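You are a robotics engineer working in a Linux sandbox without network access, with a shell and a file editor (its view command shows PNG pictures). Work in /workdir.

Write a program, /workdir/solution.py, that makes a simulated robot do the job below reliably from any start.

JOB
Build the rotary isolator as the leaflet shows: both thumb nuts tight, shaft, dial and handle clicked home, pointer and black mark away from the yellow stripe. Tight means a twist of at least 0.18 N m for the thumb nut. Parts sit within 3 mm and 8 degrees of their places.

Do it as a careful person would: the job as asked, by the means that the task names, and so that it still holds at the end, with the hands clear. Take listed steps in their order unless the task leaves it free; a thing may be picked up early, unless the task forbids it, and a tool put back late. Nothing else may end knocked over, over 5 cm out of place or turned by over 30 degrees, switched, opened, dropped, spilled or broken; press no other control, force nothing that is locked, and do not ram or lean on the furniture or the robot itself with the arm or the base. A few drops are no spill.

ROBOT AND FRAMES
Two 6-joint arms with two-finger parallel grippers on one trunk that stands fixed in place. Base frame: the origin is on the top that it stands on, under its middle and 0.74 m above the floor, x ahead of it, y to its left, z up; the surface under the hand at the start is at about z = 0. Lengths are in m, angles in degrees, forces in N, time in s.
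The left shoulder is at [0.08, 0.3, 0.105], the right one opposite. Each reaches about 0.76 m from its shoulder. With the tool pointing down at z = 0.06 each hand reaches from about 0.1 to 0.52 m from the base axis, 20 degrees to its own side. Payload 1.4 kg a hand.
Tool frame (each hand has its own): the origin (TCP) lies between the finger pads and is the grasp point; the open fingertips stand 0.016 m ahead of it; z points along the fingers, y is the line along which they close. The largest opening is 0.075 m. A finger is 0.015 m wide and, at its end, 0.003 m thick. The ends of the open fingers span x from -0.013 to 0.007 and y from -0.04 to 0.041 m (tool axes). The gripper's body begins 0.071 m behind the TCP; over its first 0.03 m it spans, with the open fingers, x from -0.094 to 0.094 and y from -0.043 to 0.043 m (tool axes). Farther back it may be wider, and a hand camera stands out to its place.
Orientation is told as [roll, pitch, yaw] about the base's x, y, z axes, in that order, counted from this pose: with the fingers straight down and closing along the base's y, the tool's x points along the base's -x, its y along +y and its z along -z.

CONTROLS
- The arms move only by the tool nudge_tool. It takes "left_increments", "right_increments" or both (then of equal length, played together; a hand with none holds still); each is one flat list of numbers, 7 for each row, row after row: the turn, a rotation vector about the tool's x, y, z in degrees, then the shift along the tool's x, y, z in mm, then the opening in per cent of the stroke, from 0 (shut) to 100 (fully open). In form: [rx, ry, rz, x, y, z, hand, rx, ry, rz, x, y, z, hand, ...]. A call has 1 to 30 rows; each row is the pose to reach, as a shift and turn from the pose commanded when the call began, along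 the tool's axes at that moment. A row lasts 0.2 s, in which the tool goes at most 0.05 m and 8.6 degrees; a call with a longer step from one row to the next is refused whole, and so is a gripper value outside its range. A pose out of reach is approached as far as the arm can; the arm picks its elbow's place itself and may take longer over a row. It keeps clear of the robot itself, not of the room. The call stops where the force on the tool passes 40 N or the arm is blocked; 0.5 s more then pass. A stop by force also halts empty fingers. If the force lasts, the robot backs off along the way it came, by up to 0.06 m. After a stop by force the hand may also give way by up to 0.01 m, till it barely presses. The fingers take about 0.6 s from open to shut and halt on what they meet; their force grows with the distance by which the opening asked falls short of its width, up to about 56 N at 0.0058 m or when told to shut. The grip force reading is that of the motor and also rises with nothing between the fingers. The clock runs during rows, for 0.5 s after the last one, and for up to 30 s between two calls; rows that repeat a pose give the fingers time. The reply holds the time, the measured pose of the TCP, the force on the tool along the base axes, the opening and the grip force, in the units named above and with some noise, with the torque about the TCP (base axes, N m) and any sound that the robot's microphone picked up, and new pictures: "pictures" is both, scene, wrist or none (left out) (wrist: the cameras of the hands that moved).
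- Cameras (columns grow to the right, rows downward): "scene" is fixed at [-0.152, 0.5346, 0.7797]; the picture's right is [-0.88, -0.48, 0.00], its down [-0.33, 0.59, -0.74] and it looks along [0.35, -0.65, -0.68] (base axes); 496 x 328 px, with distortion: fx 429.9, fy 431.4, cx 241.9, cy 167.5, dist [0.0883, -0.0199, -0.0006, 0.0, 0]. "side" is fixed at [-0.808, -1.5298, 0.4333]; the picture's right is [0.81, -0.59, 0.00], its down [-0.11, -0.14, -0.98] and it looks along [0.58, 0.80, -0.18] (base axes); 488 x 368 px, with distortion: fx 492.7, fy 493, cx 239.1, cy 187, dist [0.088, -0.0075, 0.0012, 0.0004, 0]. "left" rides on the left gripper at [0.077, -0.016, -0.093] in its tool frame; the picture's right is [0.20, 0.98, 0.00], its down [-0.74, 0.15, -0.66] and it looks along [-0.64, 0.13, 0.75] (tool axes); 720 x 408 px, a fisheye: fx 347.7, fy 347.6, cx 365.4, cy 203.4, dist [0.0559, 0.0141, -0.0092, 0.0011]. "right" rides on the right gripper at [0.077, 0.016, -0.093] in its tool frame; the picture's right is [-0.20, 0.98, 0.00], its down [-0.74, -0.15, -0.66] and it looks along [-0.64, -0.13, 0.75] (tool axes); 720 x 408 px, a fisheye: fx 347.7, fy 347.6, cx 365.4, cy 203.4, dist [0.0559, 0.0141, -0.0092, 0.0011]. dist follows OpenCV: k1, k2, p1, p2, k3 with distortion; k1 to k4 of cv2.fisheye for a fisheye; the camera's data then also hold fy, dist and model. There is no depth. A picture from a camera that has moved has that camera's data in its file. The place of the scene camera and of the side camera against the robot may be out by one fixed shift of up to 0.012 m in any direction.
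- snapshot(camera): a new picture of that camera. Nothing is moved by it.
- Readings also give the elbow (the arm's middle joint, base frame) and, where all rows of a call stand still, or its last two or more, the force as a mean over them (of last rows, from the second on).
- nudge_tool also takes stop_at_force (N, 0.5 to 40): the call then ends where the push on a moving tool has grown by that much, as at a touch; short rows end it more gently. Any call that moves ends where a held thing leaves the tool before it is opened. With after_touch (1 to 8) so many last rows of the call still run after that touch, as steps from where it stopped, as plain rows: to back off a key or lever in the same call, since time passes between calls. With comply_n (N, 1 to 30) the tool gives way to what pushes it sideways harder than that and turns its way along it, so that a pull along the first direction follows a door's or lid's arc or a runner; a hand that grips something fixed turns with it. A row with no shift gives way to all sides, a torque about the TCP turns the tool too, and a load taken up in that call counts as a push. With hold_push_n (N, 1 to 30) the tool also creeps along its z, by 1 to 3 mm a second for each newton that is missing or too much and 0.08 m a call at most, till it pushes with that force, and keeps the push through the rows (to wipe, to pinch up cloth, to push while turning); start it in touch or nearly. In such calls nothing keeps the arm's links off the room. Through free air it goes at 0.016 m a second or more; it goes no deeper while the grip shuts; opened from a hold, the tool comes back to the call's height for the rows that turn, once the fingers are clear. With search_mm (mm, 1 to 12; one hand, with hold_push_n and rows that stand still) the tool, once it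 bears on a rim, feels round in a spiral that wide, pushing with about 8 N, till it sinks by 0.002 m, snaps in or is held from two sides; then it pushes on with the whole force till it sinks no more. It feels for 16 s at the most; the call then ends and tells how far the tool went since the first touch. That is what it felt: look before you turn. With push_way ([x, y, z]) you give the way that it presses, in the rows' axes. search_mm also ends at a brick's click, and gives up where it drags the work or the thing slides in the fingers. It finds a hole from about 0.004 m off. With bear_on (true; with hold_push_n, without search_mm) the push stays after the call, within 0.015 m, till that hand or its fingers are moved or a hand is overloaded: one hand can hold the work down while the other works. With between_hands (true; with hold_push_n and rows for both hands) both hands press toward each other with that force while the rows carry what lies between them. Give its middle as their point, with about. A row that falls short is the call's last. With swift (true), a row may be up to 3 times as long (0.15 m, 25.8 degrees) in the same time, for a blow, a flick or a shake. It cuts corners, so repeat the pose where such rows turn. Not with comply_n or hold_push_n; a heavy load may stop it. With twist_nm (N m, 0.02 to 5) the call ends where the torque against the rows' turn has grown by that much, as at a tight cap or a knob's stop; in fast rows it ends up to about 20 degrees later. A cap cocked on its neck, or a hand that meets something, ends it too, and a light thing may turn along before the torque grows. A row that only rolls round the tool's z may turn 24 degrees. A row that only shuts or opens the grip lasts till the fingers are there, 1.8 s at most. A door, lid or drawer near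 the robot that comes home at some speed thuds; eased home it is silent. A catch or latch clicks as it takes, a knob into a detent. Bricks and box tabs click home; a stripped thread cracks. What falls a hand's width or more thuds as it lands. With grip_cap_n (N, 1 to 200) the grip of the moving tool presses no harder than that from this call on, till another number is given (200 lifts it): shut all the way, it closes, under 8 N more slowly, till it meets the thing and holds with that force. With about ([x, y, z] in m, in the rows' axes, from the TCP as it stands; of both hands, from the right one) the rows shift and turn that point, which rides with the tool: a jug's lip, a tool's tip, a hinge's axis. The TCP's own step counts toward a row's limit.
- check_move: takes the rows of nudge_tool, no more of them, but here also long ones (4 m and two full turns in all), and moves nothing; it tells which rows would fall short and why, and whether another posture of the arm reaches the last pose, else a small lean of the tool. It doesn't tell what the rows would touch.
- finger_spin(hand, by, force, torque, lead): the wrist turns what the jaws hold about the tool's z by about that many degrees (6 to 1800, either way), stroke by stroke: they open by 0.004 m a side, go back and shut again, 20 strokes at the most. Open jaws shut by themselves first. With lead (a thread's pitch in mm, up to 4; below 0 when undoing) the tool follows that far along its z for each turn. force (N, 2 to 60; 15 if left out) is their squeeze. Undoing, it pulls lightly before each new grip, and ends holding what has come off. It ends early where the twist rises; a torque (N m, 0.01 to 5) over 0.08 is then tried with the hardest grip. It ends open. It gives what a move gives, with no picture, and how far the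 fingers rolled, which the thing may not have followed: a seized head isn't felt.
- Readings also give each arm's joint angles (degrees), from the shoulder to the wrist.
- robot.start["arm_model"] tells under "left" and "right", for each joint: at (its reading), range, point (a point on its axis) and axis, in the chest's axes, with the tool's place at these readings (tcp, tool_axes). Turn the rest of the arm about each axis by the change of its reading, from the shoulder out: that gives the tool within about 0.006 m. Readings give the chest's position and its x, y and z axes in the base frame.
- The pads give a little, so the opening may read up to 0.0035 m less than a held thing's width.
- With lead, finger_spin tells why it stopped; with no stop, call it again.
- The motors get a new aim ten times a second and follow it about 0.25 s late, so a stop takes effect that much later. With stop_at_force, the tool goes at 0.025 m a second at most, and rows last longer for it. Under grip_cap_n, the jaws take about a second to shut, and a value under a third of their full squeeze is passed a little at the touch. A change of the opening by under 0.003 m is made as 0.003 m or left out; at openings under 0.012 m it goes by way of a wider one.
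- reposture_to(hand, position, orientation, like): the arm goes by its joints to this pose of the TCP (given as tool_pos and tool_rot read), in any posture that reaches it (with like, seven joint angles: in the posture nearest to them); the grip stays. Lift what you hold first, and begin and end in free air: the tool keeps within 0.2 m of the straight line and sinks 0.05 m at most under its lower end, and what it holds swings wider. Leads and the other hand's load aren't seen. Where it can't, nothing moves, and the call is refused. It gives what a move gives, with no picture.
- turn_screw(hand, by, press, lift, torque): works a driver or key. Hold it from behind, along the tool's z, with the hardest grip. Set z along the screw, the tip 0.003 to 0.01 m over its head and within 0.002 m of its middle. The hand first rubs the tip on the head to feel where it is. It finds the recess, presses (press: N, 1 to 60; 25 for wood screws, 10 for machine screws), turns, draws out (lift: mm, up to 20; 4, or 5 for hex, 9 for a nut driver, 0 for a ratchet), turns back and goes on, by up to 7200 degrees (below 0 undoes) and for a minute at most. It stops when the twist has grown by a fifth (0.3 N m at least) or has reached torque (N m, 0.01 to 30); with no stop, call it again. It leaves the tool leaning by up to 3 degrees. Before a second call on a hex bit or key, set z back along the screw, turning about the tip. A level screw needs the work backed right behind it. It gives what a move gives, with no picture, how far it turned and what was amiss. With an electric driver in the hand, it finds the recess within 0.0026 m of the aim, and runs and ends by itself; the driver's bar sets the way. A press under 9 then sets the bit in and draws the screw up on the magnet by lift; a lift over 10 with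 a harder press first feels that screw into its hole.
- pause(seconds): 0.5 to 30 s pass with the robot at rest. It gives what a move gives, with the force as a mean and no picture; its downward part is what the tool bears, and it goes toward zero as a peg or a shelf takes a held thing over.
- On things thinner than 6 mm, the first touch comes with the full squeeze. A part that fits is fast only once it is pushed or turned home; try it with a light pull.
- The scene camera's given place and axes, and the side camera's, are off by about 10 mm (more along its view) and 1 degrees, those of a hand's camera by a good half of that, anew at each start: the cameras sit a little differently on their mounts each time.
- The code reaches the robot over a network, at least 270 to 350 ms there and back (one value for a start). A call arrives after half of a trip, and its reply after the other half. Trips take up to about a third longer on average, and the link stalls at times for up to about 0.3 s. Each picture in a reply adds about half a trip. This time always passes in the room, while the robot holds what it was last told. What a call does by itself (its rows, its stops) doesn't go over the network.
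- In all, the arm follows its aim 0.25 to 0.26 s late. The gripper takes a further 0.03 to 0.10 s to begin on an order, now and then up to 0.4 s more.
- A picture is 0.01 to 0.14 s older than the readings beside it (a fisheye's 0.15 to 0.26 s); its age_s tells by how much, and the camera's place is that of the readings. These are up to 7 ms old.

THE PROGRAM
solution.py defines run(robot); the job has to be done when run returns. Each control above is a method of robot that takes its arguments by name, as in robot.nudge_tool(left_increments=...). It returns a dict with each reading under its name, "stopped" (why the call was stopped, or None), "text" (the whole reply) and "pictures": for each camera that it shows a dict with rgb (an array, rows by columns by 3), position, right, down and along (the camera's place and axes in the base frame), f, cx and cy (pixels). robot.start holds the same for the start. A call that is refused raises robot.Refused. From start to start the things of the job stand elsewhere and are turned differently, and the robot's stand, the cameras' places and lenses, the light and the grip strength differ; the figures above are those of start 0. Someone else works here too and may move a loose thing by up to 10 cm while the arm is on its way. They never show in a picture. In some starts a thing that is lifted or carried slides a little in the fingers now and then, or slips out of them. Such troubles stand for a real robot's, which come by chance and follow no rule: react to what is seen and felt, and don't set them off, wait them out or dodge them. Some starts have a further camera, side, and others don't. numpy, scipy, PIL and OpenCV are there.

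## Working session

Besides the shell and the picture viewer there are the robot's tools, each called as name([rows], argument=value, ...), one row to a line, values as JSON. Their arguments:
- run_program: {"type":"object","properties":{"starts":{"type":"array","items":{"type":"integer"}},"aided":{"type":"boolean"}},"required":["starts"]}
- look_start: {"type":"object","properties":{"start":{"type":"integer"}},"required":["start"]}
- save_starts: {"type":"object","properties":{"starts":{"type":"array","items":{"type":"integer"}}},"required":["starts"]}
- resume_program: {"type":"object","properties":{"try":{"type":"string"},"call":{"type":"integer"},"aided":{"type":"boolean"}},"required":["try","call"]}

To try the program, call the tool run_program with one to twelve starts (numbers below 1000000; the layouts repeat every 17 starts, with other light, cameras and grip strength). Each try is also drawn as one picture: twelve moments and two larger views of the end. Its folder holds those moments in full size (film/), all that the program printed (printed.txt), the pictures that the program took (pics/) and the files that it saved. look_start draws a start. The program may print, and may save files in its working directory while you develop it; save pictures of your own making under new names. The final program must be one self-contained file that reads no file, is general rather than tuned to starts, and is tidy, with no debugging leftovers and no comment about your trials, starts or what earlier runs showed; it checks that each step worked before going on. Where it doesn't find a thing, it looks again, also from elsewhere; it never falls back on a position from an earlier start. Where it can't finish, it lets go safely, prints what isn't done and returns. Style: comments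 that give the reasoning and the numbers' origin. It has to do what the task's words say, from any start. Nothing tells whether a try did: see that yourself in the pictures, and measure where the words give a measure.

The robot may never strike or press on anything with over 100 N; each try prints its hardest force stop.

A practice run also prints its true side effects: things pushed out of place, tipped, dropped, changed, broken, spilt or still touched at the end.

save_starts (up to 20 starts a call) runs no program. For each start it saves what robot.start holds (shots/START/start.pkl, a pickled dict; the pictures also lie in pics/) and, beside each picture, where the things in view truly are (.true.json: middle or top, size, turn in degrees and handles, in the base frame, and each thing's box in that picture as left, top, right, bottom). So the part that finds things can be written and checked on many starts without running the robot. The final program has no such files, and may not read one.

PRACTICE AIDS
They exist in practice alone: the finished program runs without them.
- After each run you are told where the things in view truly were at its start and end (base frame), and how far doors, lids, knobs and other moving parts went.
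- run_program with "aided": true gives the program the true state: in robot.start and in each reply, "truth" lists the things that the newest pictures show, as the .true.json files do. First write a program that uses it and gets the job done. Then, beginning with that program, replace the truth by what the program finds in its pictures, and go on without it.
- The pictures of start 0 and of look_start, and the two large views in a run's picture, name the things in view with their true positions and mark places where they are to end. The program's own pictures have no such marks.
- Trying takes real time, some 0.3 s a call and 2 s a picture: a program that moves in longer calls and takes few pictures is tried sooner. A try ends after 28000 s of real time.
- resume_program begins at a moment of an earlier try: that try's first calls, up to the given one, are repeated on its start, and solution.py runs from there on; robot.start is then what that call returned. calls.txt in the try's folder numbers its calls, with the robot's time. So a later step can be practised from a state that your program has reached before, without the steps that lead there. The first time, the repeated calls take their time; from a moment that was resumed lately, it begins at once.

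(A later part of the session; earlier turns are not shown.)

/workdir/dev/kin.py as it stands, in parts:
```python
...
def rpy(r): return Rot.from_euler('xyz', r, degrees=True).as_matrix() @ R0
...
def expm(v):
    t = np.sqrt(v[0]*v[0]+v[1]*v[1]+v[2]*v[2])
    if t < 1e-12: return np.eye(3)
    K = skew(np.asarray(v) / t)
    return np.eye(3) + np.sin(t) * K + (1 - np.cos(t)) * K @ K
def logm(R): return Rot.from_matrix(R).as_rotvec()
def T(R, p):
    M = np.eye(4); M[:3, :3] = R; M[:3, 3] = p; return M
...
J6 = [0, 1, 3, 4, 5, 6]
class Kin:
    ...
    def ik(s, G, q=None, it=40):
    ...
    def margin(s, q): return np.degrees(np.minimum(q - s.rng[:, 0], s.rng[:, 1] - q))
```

View /workdir/v/a.png

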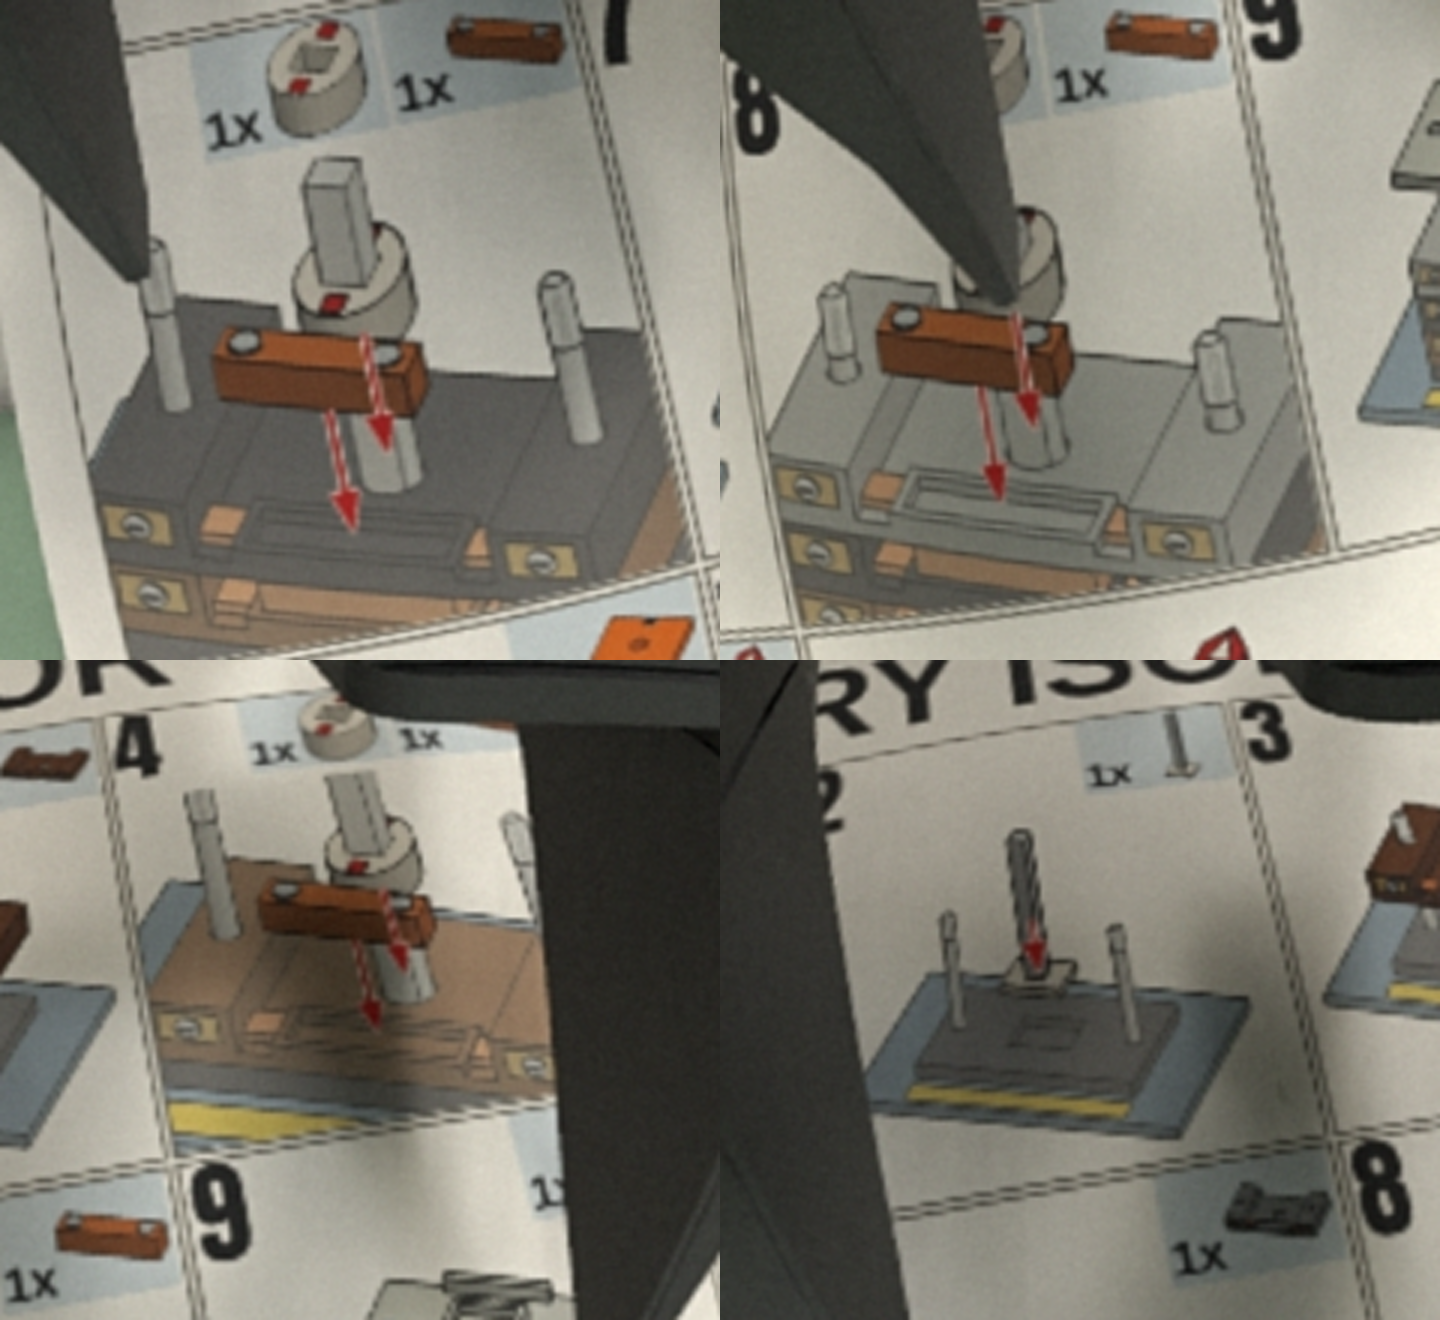

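```bash
cd /workdir/dev; cat > ex.py <<'EOF'
import os, sys, time, pickle, json
import numpy as np
from kin import *
class Ex:
    def __init__(s, robot):
        s.r = robot; s.last = robot.start
        st = robot.start if 'arm_model' in robot.start else pickle.load(open('/workdir/shots/0/start.pkl','rb'))
        s.k = {h: Kin(st, h) for h in ('left', 'right')}
        s.op = {'left': 100, 'right': 100}; s.log = []
    def pose(s, h): return T(rpy(s.last[h+'_tool_rot']), s.last[h+'_tool_pos'])
    def q(s, h): return np.radians(s.last[h+'_joint angles'])[J6]
    def ok(s, h, G, m=2):
        q = s.q(h); M = s.pose(h)
        rv = logm(M[:3,:3].T @ G[:3,:3])
        for t in np.linspace(0.2, 1, 5):
            q, ok = s.k[h].ik(T(M[:3,:3] @ expm(rv*t), M[:3,3]*(1-t)+G[:3,3]*t), q)
            if not ok or s.k[h].margin(q).min() < m: return False
        return True
    def rec(s, r, tag, extra=None):
        s.last = r
        s.log.append(dict(tag=tag, extra=extra, **{k: v for k, v in r.items()}))
        return r
    def go(s, h, G, op=None, tag=None, hold=2, step=35, rstep=7.5, **kw):
        M = s.pose(h)
        if op is not None: s.op[h] = op
        d = M[:3,:3].T @ (G[:3,3] - M[:3,3]) * 1000
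        rv = np.degrees(logm(M[:3,:3].T @ G[:3,:3]))
        n = int(max(np.linalg.norm(d) / step, np.linalg.norm(rv) / rstep)) + 1
        rows = []
        for i in range(1, n + 1): rows += list(rv * i / n) + list(d * i / n) + [s.op[h]]
        rows += rows[-7:] * hold
        r = s.r.nudge_tool(**{h + '_increments': [float(x) for x in rows]}, **kw)
        s.rec(r, tag, dict(h=h, d=d, rv=rv))
        print(tag, np.round(G[:3,3],4), '->', r[h+'_tool_pos'], r[h+'_tool_rot'], r['stopped'], r[h+'_contact_force'], r[h+'_width'], [l for l in r['text'].split('\n') if 'reach' in l or 'sound' in l or 'heard' in l])
        return r
    def save(s, name='log.pkl'): pickle.dump(s.log, open(name, 'wb'))
EOF
cd /workdir; cat > solution.py <<'EOF'
import sys; sys.path.insert(0, '/workdir/dev')
from ex import *
def run(robot):
    e = Ex(robot)
    tr = robot.start['truth']
    def views(h, name, c, z, yaws, back=0.025, pitch=0, zs=0.125):
        for yw in yaws:
            R = rpy([0, 0, yw]) @ expm([0, np.radians(pitch), 0])
            x = rpy([0, 0, yw])[:, 0]
            p = np.array([c[0], c[1], z]) - x * back
            up = e.pose(h); 
            far = np.linalg.norm(up[:2,3]-p[:2]) > 0.07
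            if far:
                up[2, 3] = max(zs, up[2,3])
                if e.ok(h, up): e.go(h, up, tag='up', hold=0)
                G = T(R, [p[0], p[1], max(zs, z)])
                if not e.ok(h, G): print('skip', name, yw); continue
                e.go(h, G, tag='over', hold=0)
            G = T(R, p)
            if not e.ok(h, G): print('skip', name, yw); continue
            e.go(h, G, tag=name, pictures='wrist', hold=3)
    Y = (-80, -40, 0, 40, 80, 110)
    views('right', 'cam', (0.26, -0.41), 0.035, Y[:5])
    views('right', 'bridge', (0.24, -0.35), 0.035, Y[4::-1])
    views('right', 'dial', (0.19, -0.42), 0.05, (-110, -80, -40, 0, 40), back=0.02)
    views('right', 'handle', (0.15, -0.28), 0.055, (40, 0, -40, -80), back=0.02)
    views('right', 'nut', (0.34, -0.33), 0.035, (-40, 0, 40))
    views('right', 'base', (0.295, -0.15), 0.115, Y, back=-0.01)
    views('right', 'black', (0.17, -0.11), 0.045, (120, 90, 60, 30, 0, -30), back=0.015)
    views('right', 'shaft', (0.28, -0.03), 0.12, (0, 40, 80, 110), back=0.0)
    views('left', 'plate', (0.30, 0.21), 0.04, (80, 40, 0, -40, -80, -110), back=0.015)
    views('left', 'grey', (0.14, 0.06), 0.045, (-110, -80, -40, 0), back=0.015)
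    e.save()
EOF
```

```text
(no output)
```

run_program(starts=[9], aided=true)

```text
start 9: the program ran to its end; ended at 156 s after 72 calls; force stops 0; side effects: none; picture: runs/003_start9/film.png
truly, at the start (base frame, m): contact deck middle [0.378, -0.006, 0.008], turned 10.0 degrees; contact bridge middle [0.399, -0.145, 0.005], turned 129.0 degrees; switch cam middle [0.411, -0.376, 0.006], turned 174.0 degrees; contact deck middle [0.17, -0.11, 0.008], turned -134.0 degrees; contact bridge middle [0.399, -0.309, 0.005], turned 66.0 degrees; switch cam middle [0.263, -0.406, 0.006], turned -73.0 degrees; contact deck middle [0.143, 0.059, 0.008], turned 89.0 degrees; contact bridge middle [0.242, -0.355, 0.005], turned -106.0 degrees; switch cam middle [0.349, -0.441, 0.006], turned -99.0 degrees; end plate middle [0.302, 0.209, 0.007], turned 140.0 degrees; square shaft middle [0.277, -0.025, 0.047], turned -114.0 degrees; thumb nut middle [0.335, -0.332, 0.007], turned -24.0 degrees; thumb nut middle [0.306, -0.554, 0.007], turned -122.0 degrees; dial plate middle [0.186, -0.422, 0.012], turned 101.0 degrees; switch handle middle [0.151, -0.281, 0.015], turned -119.0 degrees; isolator base middle [0.295, -0.15, 0.042], turned -90.0 degrees
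truly, at the end (base frame, m): contact deck middle [0.378, -0.006, 0.008], turned 10.0 degrees; contact bridge middle [0.399, -0.145, 0.005], turned 129.0 degrees; switch cam middle [0.411, -0.376, 0.006], turned 174.0 degrees; contact deck middle [0.17, -0.11, 0.008], turned -134.0 degrees; contact bridge middle [0.399, -0.309, 0.005], turned 66.0 degrees; switch cam middle [0.263, -0.406, 0.006], turned -73.0 degrees; contact deck middle [0.143, 0.059, 0.008], turned 89.0 degrees; contact bridge middle [0.242, -0.355, 0.005], turned -106.0 degrees; switch cam middle [0.349, -0.441, 0.006], turned -99.0 degrees; end plate middle [0.302, 0.209, 0.007], turned 140.0 degrees; square shaft middle [0.277, -0.025, 0.047], turned -114.0 degrees; thumb nut middle [0.335, -0.332, 0.007], turned -24.0 degrees; thumb nut middle [0.306, -0.554, 0.007], turned -122.0 degrees; dial plate middle [0.182, -0.419, 0.012], turned 110.0 degrees; switch handle middle [0.151, -0.281, 0.015], turned -119.0 degrees; isolator base middle [0.295, -0.15, 0.042], turned -90.0 degrees
125 ] -> [0.3015, 0.197, 0.0413] [-0.4, 0.2, -83.5] None [-0.4, 0.4, -2.6] 0.075 ['left hand out of reach, approached as far as the arm can: row 1 (row 1: the arm would meet the other arm; short by 0.026 m and 0.0 degrees)']
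over [0.1349 0.0459 0.125 ] -> [0.3014, 0.1969, 0.0417] [-0.4, 0.1, -83.5] None [2.2, 0.7, -1.5] 0.075 ['left hand out of reach, approached as far as the arm can: row 1 (row 1: the arm would meet the other arm; short by 0.034 m and 4.0 degrees)']
grey [0.1349 0.0459 0.045 ] -> [0.3014, 0.1969, 0.0418] [-0.4, 0.1, -83.5] None [2.4, 0.3, -1.0] 0.075 ['left hand out of reach, approached as far as the arm can: row 1 (row 1: the arm would meet the other arm; short by 0.032 m and 4.0 degrees)']
up [0.3014 0.1969 0.125 ] -> [0.3077, 0.1926, 0.1239] [0.8, -0.4, -84.1] None [0.8, 0.5, -0.7] 0.075 []
over [0.1426 0.0452 0.125 ] -> [0.294, 0.1864, 0.1257] [-0.2, 0.2, -83.8] None [4.2, 2.0, 1.0] 0.075 ['left hand out of reach, approached as far as the arm can: row 1 (row 1: the arm would meet the other arm; short by 0.016 m and 0.0 degrees)']
grey [0.1426 0.0452 0.045 ] -> [0.2935, 0.1862, 0.1256] [-0.2, 0.2, -83.4] None [4.8, 1.5, 0.6] 0.075 ['left hand out of reach, approached as far as the arm can: row 1 (row 1: the arm would meet the other arm; short by 0.032 m and 1.0 degrees)']
up [0.2935 0.1862 0.1256] -> [0.2934, 0.1861, 0.1254] [-0.2, 0.2, -83.4] None [4.8, 1.8, -0.2] 0.075 []
over [0.1515 0.0504 0.125 ] -> [0.2934, 0.1861, 0.1254] [-0.2, 0.2, -83.4] None [3.7, 2.2, -0.1] 0.075 ['left hand out of reach, approached as far as the arm can: row 1 (row 1: the arm would meet the other arm; short by 0.033 m and 7.0 degrees)']
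grey [0.1515 0.0504 0.045 ] -> [0.2933, 0.1861, 0.1254] [-0.2, 0.2, -83.4] None [4.3, 1.7, 1.1] 0.075 ['left hand out of reach, approached as far as the arm can: row 1 (row 1: the arm would meet the other arm; short by 0.032 m and 6.0 degrees)']
up [0.2933 0.1861 0.1254] -> [0.2933, 0.1861, 0.1254] [-0.2, 0.2, -83.4] None [4.0, 1.0, 0.9] 0.075 []
over [0.155 0.06  0.125] -> [0.2929, 0.1863, 0.1254] [-0.2, 0.2, -83.3] None [4.9, 0.6, 0.3] 0.075 ['left hand out of reach, approached as far as the arm can: row 1 (row 1: the arm would meet the other arm; short by 0.015 m and 7.0 degrees)']
grey [0.155 0.06  0.045] -> [0.2927, 0.1863, 0.1256] [-0.2, 0.2, -83.3] None [4.4, 0.6, 1.1] 0.075 ['left hand out of reach, approached as far as the arm can: row 1 (row 1: the arm would meet the other arm; short by 0.016 m and 7.0 degrees)']
```

```bash
cd /workdir; cut -c1-170 runs/003_start9/printed.txt | grep -vE "^(up|over)" | head -60; cat > dev/mont.py <<'EOF'
import pickle, sys, cv2, numpy as np
def pics(run, tag=None):
    L = pickle.load(open(f'/workdir/runs/{run}/log.pkl','rb'))
    return [(i, l, c, p) for i, l in enumerate(L) for c, p in (l.get('pictures') or {}).items() if tag is None or l['tag'] in tag]
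def grid(ims, cols, out='/workdir/v/a.png'):
    h = max(i.shape[0] for i in ims); w = max(i.shape[1] for i in ims)
    ims = [np.pad(i, ((0,h-i.shape[0]),(0,w-i.shape[1]),(0,0))) for i in ims]
    while len(ims) % cols: ims.append(np.zeros_like(ims[0]))
    cv2.imwrite(out, np.vstack([np.hstack(ims[r:r+cols]) for r in range(0, len(ims), cols)])[..., ::-1])
if __name__ == '__main__':
    P = pics(sys.argv[1], sys.argv[2].split(','))
    grid([p['rgb'][::-1, ::-1] for _, _, _, p in P], 2)
EOF
python3 dev/mont.py 003_start9 base
```

```text
cam [ 0.2643 -0.4346  0.035 ] -> [0.265, -0.4359, 0.0356] [0.3, -0.5, -80.7] None [-0.1, 0.7, 1.1] 0.075 []
cam [ 0.2792 -0.4261  0.035 ] -> [0.2812, -0.4263, 0.0334] [0.1, -0.5, -41.1] None [-1.2, 1.0, -0.9] 0.075 []
cam [ 0.285 -0.41   0.035] -> [0.2846, -0.411, 0.0353] [0.1, 0.0, 0.0] None [2.8, -1.4, 0.1] 0.075 []
cam [ 0.2792 -0.3939  0.035 ] -> [0.2783, -0.3934, 0.0351] [0.4, 0.1, 39.9] None [2.4, -0.9, -0.1] 0.075 []
cam [ 0.2643 -0.3854  0.035 ] -> [0.2666, -0.3847, 0.0344] [-0.3, -0.1, 80.2] None [2.8, -1.7, 0.6] 0.075 []
bridge [ 0.2443 -0.3254  0.035 ] -> [0.2449, -0.3256, 0.0351] [-0.2, -0.2, 81.0] None [0.2, -0.4, -0.3] 0.075 []
bridge [ 0.2592 -0.3339  0.035 ] -> [0.2547, -0.3346, 0.0356] [0.7, 0.8, 40.1] None [-1.3, -0.4, 0.2] 0.075 []
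bridge [ 0.265 -0.35   0.035] -> [0.2657, -0.3494, 0.0354] [-0.1, -0.4, 0.0] None [-0.4, 0.4, 0.3] 0.075 []
bridge [ 0.2592 -0.3661  0.035 ] -> [0.2607, -0.3669, 0.0342] [-0.1, -0.2, -39.9] None [2.8, 0.1, 0.0] 0.075 []
bridge [ 0.2443 -0.3746  0.035 ] -> [0.2452, -0.3746, 0.0349] [0.0, -0.3, -80.0] None [1.3, -1.2, 0.7] 0.075 []
dial [ 0.1832 -0.4388  0.05  ] -> [0.1797, -0.4366, 0.0512] [-0.9, 0.2, -109.9] None [-0.3, 0.3, 1.0] 0.075 []
dial [ 0.1935 -0.4397  0.05  ] -> [0.193, -0.4389, 0.0489] [-0.1, -0.1, -81.1] None [-1.4, 1.1, -1.6] 0.075 []
dial [ 0.2053 -0.4329  0.05  ] -> [0.2058, -0.4341, 0.0507] [0.1, -0.2, -39.9] None [-1.7, 0.6, -0.9] 0.075 []
dial [ 0.21 -0.42  0.05] -> [0.2121, -0.4206, 0.0495] [-0.1, -0.4, 0.0] None [2.3, -0.4, 0.1] 0.075 []
dial [ 0.2053 -0.4071  0.05  ] -> [0.2061, -0.407, 0.0501] [-0.1, -0.3, 39.8] None [1.5, -1.8, 0.5] 0.075 []
handle [ 0.1653 -0.2671  0.055 ] -> [0.1578, -0.2656, 0.0956] [1.1, 1.2, 40.1] None [-0.1, -0.9, 0.9] 0.075 ["right hand out of reach, approached as far as the arm can: r
handle [ 0.17  -0.28   0.055] -> [0.1591, -0.265, 0.0951] [1.0, 0.9, 39.9] None [0.2, -0.2, 0.3] 0.075 ["right hand out of reach, approached as far as the arm can: row 1 
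handle [ 0.1653 -0.2929  0.055 ] -> [0.1591, -0.265, 0.0951] [1.0, 0.9, 39.9] None [-0.5, -0.1, 0.9] 0.075 ["right hand out of reach, approached as far as the arm can: ro
handle [ 0.1535 -0.2997  0.055 ] -> [0.1591, -0.265, 0.095] [1.0, 0.9, 39.9] None [0.7, -0.9, 1.2] 0.075 ["right hand out of reach, approached as far as the arm can: row 
nut [ 0.3592 -0.3461  0.035 ] -> [0.3566, -0.3475, 0.0377] [-0.8, 0.4, -41.3] None [-0.3, -0.6, 0.9] 0.075 []
nut [ 0.365 -0.33   0.035] -> [0.3651, -0.3291, 0.0332] [-0.2, 0.4, -0.9] None [-3.6, 0.5, 0.2] 0.075 []
nut [ 0.3592 -0.3139  0.035 ] -> [0.3604, -0.314, 0.0345] [0.2, 0.0, 39.9] None [2.3, 0.1, 0.0] 0.075 []
base [ 0.2933 -0.1402  0.115 ] -> [0.2898, -0.141, 0.1148] [-1.1, 0.1, -82.1] None [1.3, 1.6, 0.7] 0.075 []
base [ 0.2873 -0.1436  0.115 ] -> [0.2871, -0.1421, 0.1154] [0.1, -0.1, -40.8] None [-2.6, -1.6, -0.2] 0.075 []
base [ 0.285 -0.15   0.115] -> [0.2857, -0.1502, 0.1148] [0.1, -0.3, -0.3] None [-2.4, -0.9, -1.5] 0.075 []
base [ 0.2873 -0.1564  0.115 ] -> [0.2892, -0.1565, 0.1149] [0.0, -0.2, 40.2] None [1.7, 1.0, -0.3] 0.075 []
base [ 0.2933 -0.1598  0.115 ] -> [0.2926, -0.1594, 0.1145] [0.2, 0.2, 80.0] None [2.5, 1.4, 0.9] 0.075 []
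base [ 0.2984 -0.1594  0.115 ] -> [0.297, -0.159, 0.1157] [0.1, 0.1, 109.9] None [2.7, 2.1, 1.2] 0.075 []
black [ 0.1625 -0.097   0.045 ] -> [0.1597, -0.1026, 0.0464] [0.7, 0.4, 119.3] None [0.3, 1.1, 0.7] 0.075 []
black [ 0.17  -0.095  0.045] -> [0.1692, -0.0949, 0.044] [0.3, 0.3, 90.2] None [-1.8, -3.0, 0.1] 0.075 []
black [ 0.1775 -0.097   0.045 ] -> [0.1766, -0.096, 0.0452] [0.1, -0.3, 59.9] None [-1.2, -2.5, -0.2] 0.075 []
black [ 0.183  -0.1025  0.045 ] -> [0.1829, -0.1028, 0.0444] [0.1, -0.1, 29.9] None [1.7, 2.7, 0.2] 0.075 []
black [ 0.185 -0.11   0.045] -> [0.1857, -0.1079, 0.0451] [0.2, -0.3, -0.1] None [1.5, 1.9, 0.9] 0.075 []
black [ 0.183  -0.1175  0.045 ] -> [0.185, -0.1176, 0.0452] [0.3, -0.1, -29.7] None [1.7, 2.1, 0.1] 0.075 []
shaft [ 0.28 -0.03  0.12] -> [0.278, -0.0319, 0.1214] [-0.6, 0.6, 0.4] None [-1.5, -1.7, -0.8] 0.075 []
shaft [ 0.28 -0.03  0.12] -> [0.2823, -0.0305, 0.119] [0.0, -0.2, 40.1] None [-1.5, -3.5, -1.1] 0.075 []
shaft [ 0.28 -0.03  0.12] -> [0.28, -0.0297, 0.1179] [0.2, 0.3, 79.8] None [1.6, 2.4, 0.3] 0.075 []
shaft [ 0.28 -0.03  0.12] -> [0.2787, -0.0307, 0.12] [0.2, 0.2, 110.0] None [1.0, 0.3, -0.3] 0.075 []
plate [0.3026 0.2248 0.04  ] -> [0.3018, 0.2254, 0.0413] [0.2, -0.2, 81.0] None [0.6, 0.5, -0.2] 0.075 []
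plate [0.3115 0.2196 0.04  ] -> [0.3115, 0.2183, 0.0389] [0.1, -0.1, 40.9] None [-3.1, 1.2, 0.0] 0.075 []
plate [0.315 0.21  0.04 ] -> [0.317, 0.2119, 0.0393] [-0.1, -0.4, 0.0] None [-2.6, 0.3, 0.8] 0.075 []
plate [0.3115 0.2004 0.04  ] -> [0.3112, 0.1993, 0.0397] [0.0, -0.1, -40.0] None [2.9, -1.1, 0.3] 0.075 []
plate [0.3026 0.1952 0.04  ] -> [0.3024, 0.1964, 0.0405] [-0.4, 0.1, -80.0] None [2.5, -0.5, -0.4] 0.075 []
plate [0.2949 0.1959 0.04  ] -> [0.301, 0.1974, 0.0401] [-0.4, 0.2, -83.4] None [3.4, -0.3, 0.1] 0.075 ['left hand out of reach, approached as far as the arm can: row 2 (
grey [0.1349 0.0459 0.045 ] -> [0.3014, 0.1969, 0.0418] [-0.4, 0.1, -83.5] None [2.4, 0.3, -1.0] 0.075 ['left hand out of reach, approached as far as the arm can: row 1 (
grey [0.1426 0.0452 0.045 ] -> [0.2935, 0.1862, 0.1256] [-0.2, 0.2, -83.4] None [4.8, 1.5, 0.6] 0.075 ['left hand out of reach, approached as far as the arm can: row 1 (r
grey [0.1515 0.0504 0.045 ] -> [0.2933, 0.1861, 0.1254] [-0.2, 0.2, -83.4] None [4.3, 1.7, 1.1] 0.075 ['left hand out of reach, approached as far as the arm can: row 1 (r
grey [0.155 0.06  0.045] -> [0.2927, 0.1863, 0.1256] [-0.2, 0.2, -83.3] None [4.4, 0.6, 1.1] 0.075 ['left hand out of reach, approached as far as the arm can: row 1 (row 
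```

View /workdir/v/a.png

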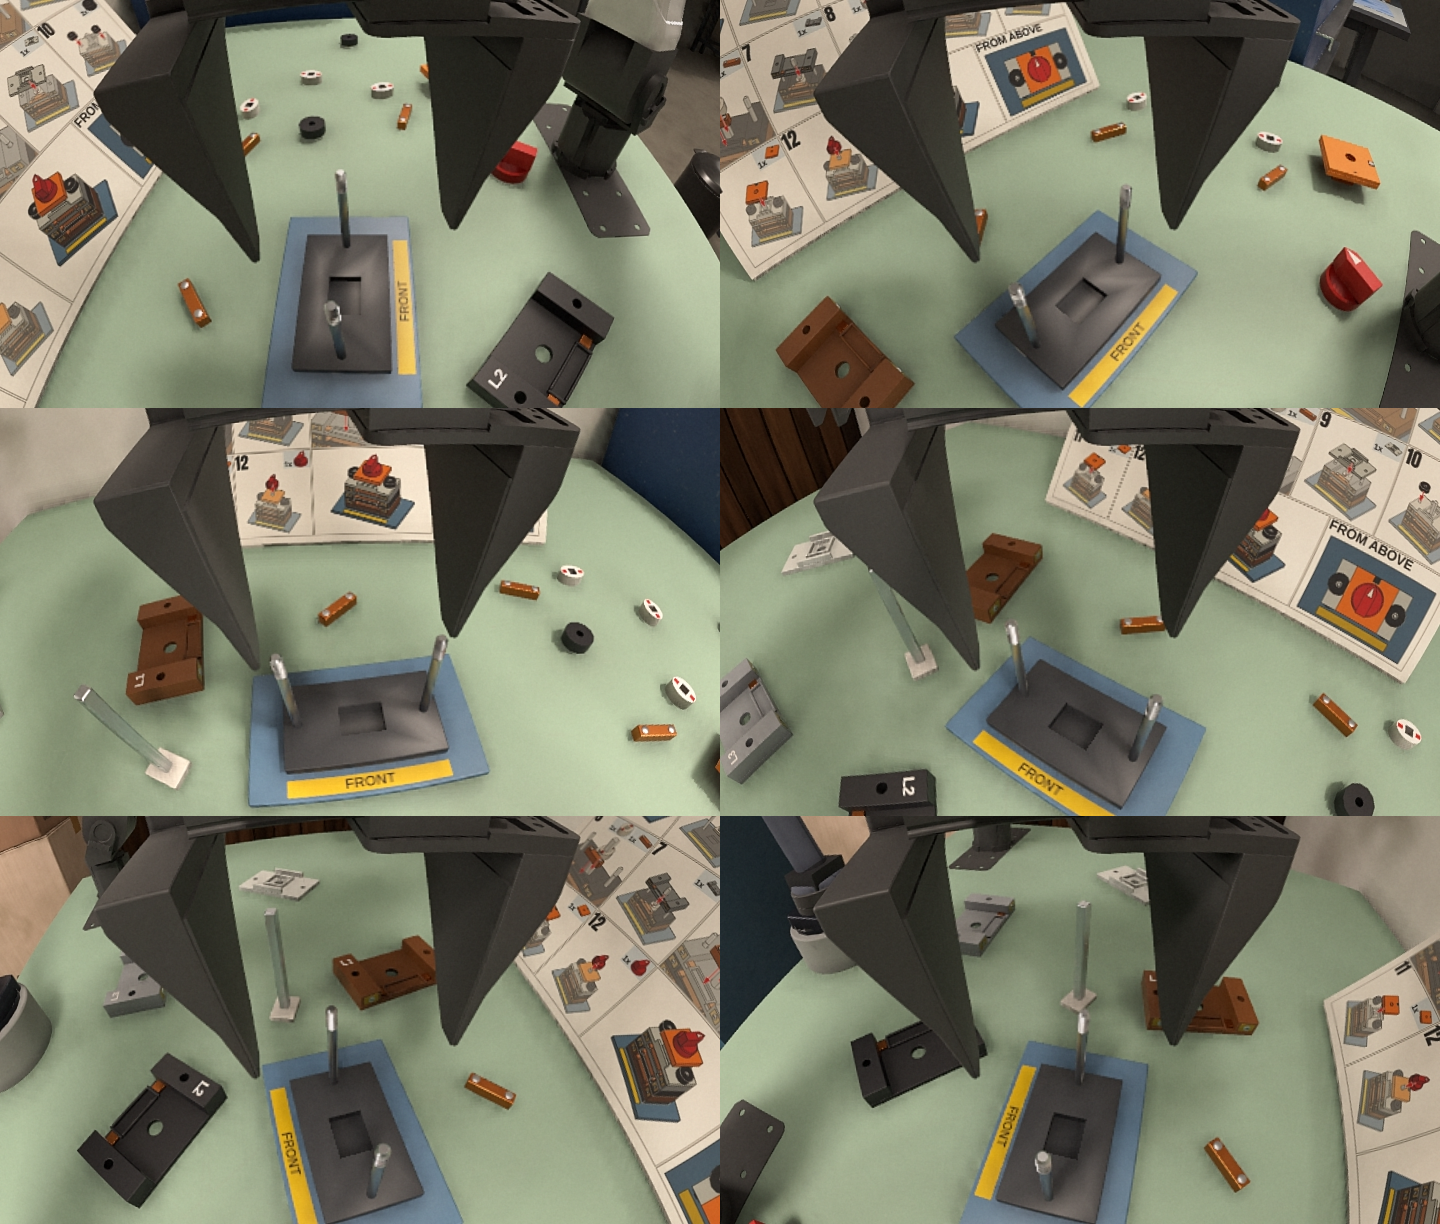

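```bash
cd /workdir; python3 - <<'EOF'
import sys; sys.path.insert(0,'dev')
from mont import *
P=pics('003_start9',['black'])
grid([p['rgb'][::-1, ::-1] for _,_,_,p in P],2,'/workdir/v/a.png')
P=pics('003_start9',['plate'])
grid([p['rgb'][::-1, ::-1] for _,_,_,p in P[:4]]+[p['rgb'][::-1, ::-1] for _,_,_,p in pics('003_start9',['handle'])[:1]]+[p['rgb'][::-1, ::-1] for _,_,_,p in pics('003_start9',['shaft'])[1:2]],2,'/workdir/v/b.png')
P=pics('003_start9',['cam','bridge','dial','nut'])
grid([cv2.resize(p['rgb'][::-1, ::-1][168:408,240:480],None,fx=1.25,fy=1.25,interpolation=cv2.INTER_CUBIC) for _,_,_,p in P],5,'/workdir/v/c.png')
EOF
grep handle runs/003_start9/printed.txt
```

```text
handle [ 0.1653 -0.2671  0.055 ] -> [0.1578, -0.2656, 0.0956] [1.1, 1.2, 40.1] None [-0.1, -0.9, 0.9] 0.075 ["right hand out of reach, approached as far as the arm can: row 2 (row 2: the arm would meet the robot's body; short by 0.016 m and 1.0 degrees)"]
handle [ 0.17  -0.28   0.055] -> [0.1591, -0.265, 0.0951] [1.0, 0.9, 39.9] None [0.2, -0.2, 0.3] 0.075 ["right hand out of reach, approached as far as the arm can: row 1 (row 1: the arm would meet the robot's body; short by 0.007 m and 7.0 degrees)"]
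handle [ 0.1653 -0.2929  0.055 ] -> [0.1591, -0.265, 0.0951] [1.0, 0.9, 39.9] None [-0.5, -0.1, 0.9] 0.075 ["right hand out of reach, approached as far as the arm can: row 1 (row 1: the arm would meet the robot's body; short by 0.004 m and 7.0 degrees)"]
handle [ 0.1535 -0.2997  0.055 ] -> [0.1591, -0.265, 0.095] [1.0, 0.9, 39.9] None [0.7, -0.9, 1.2] 0.075 ["right hand out of reach, approached as far as the arm can: row 1 (row 1: the arm would meet the robot's body; short by 0.003 m and 7.0 degrees)"]
```

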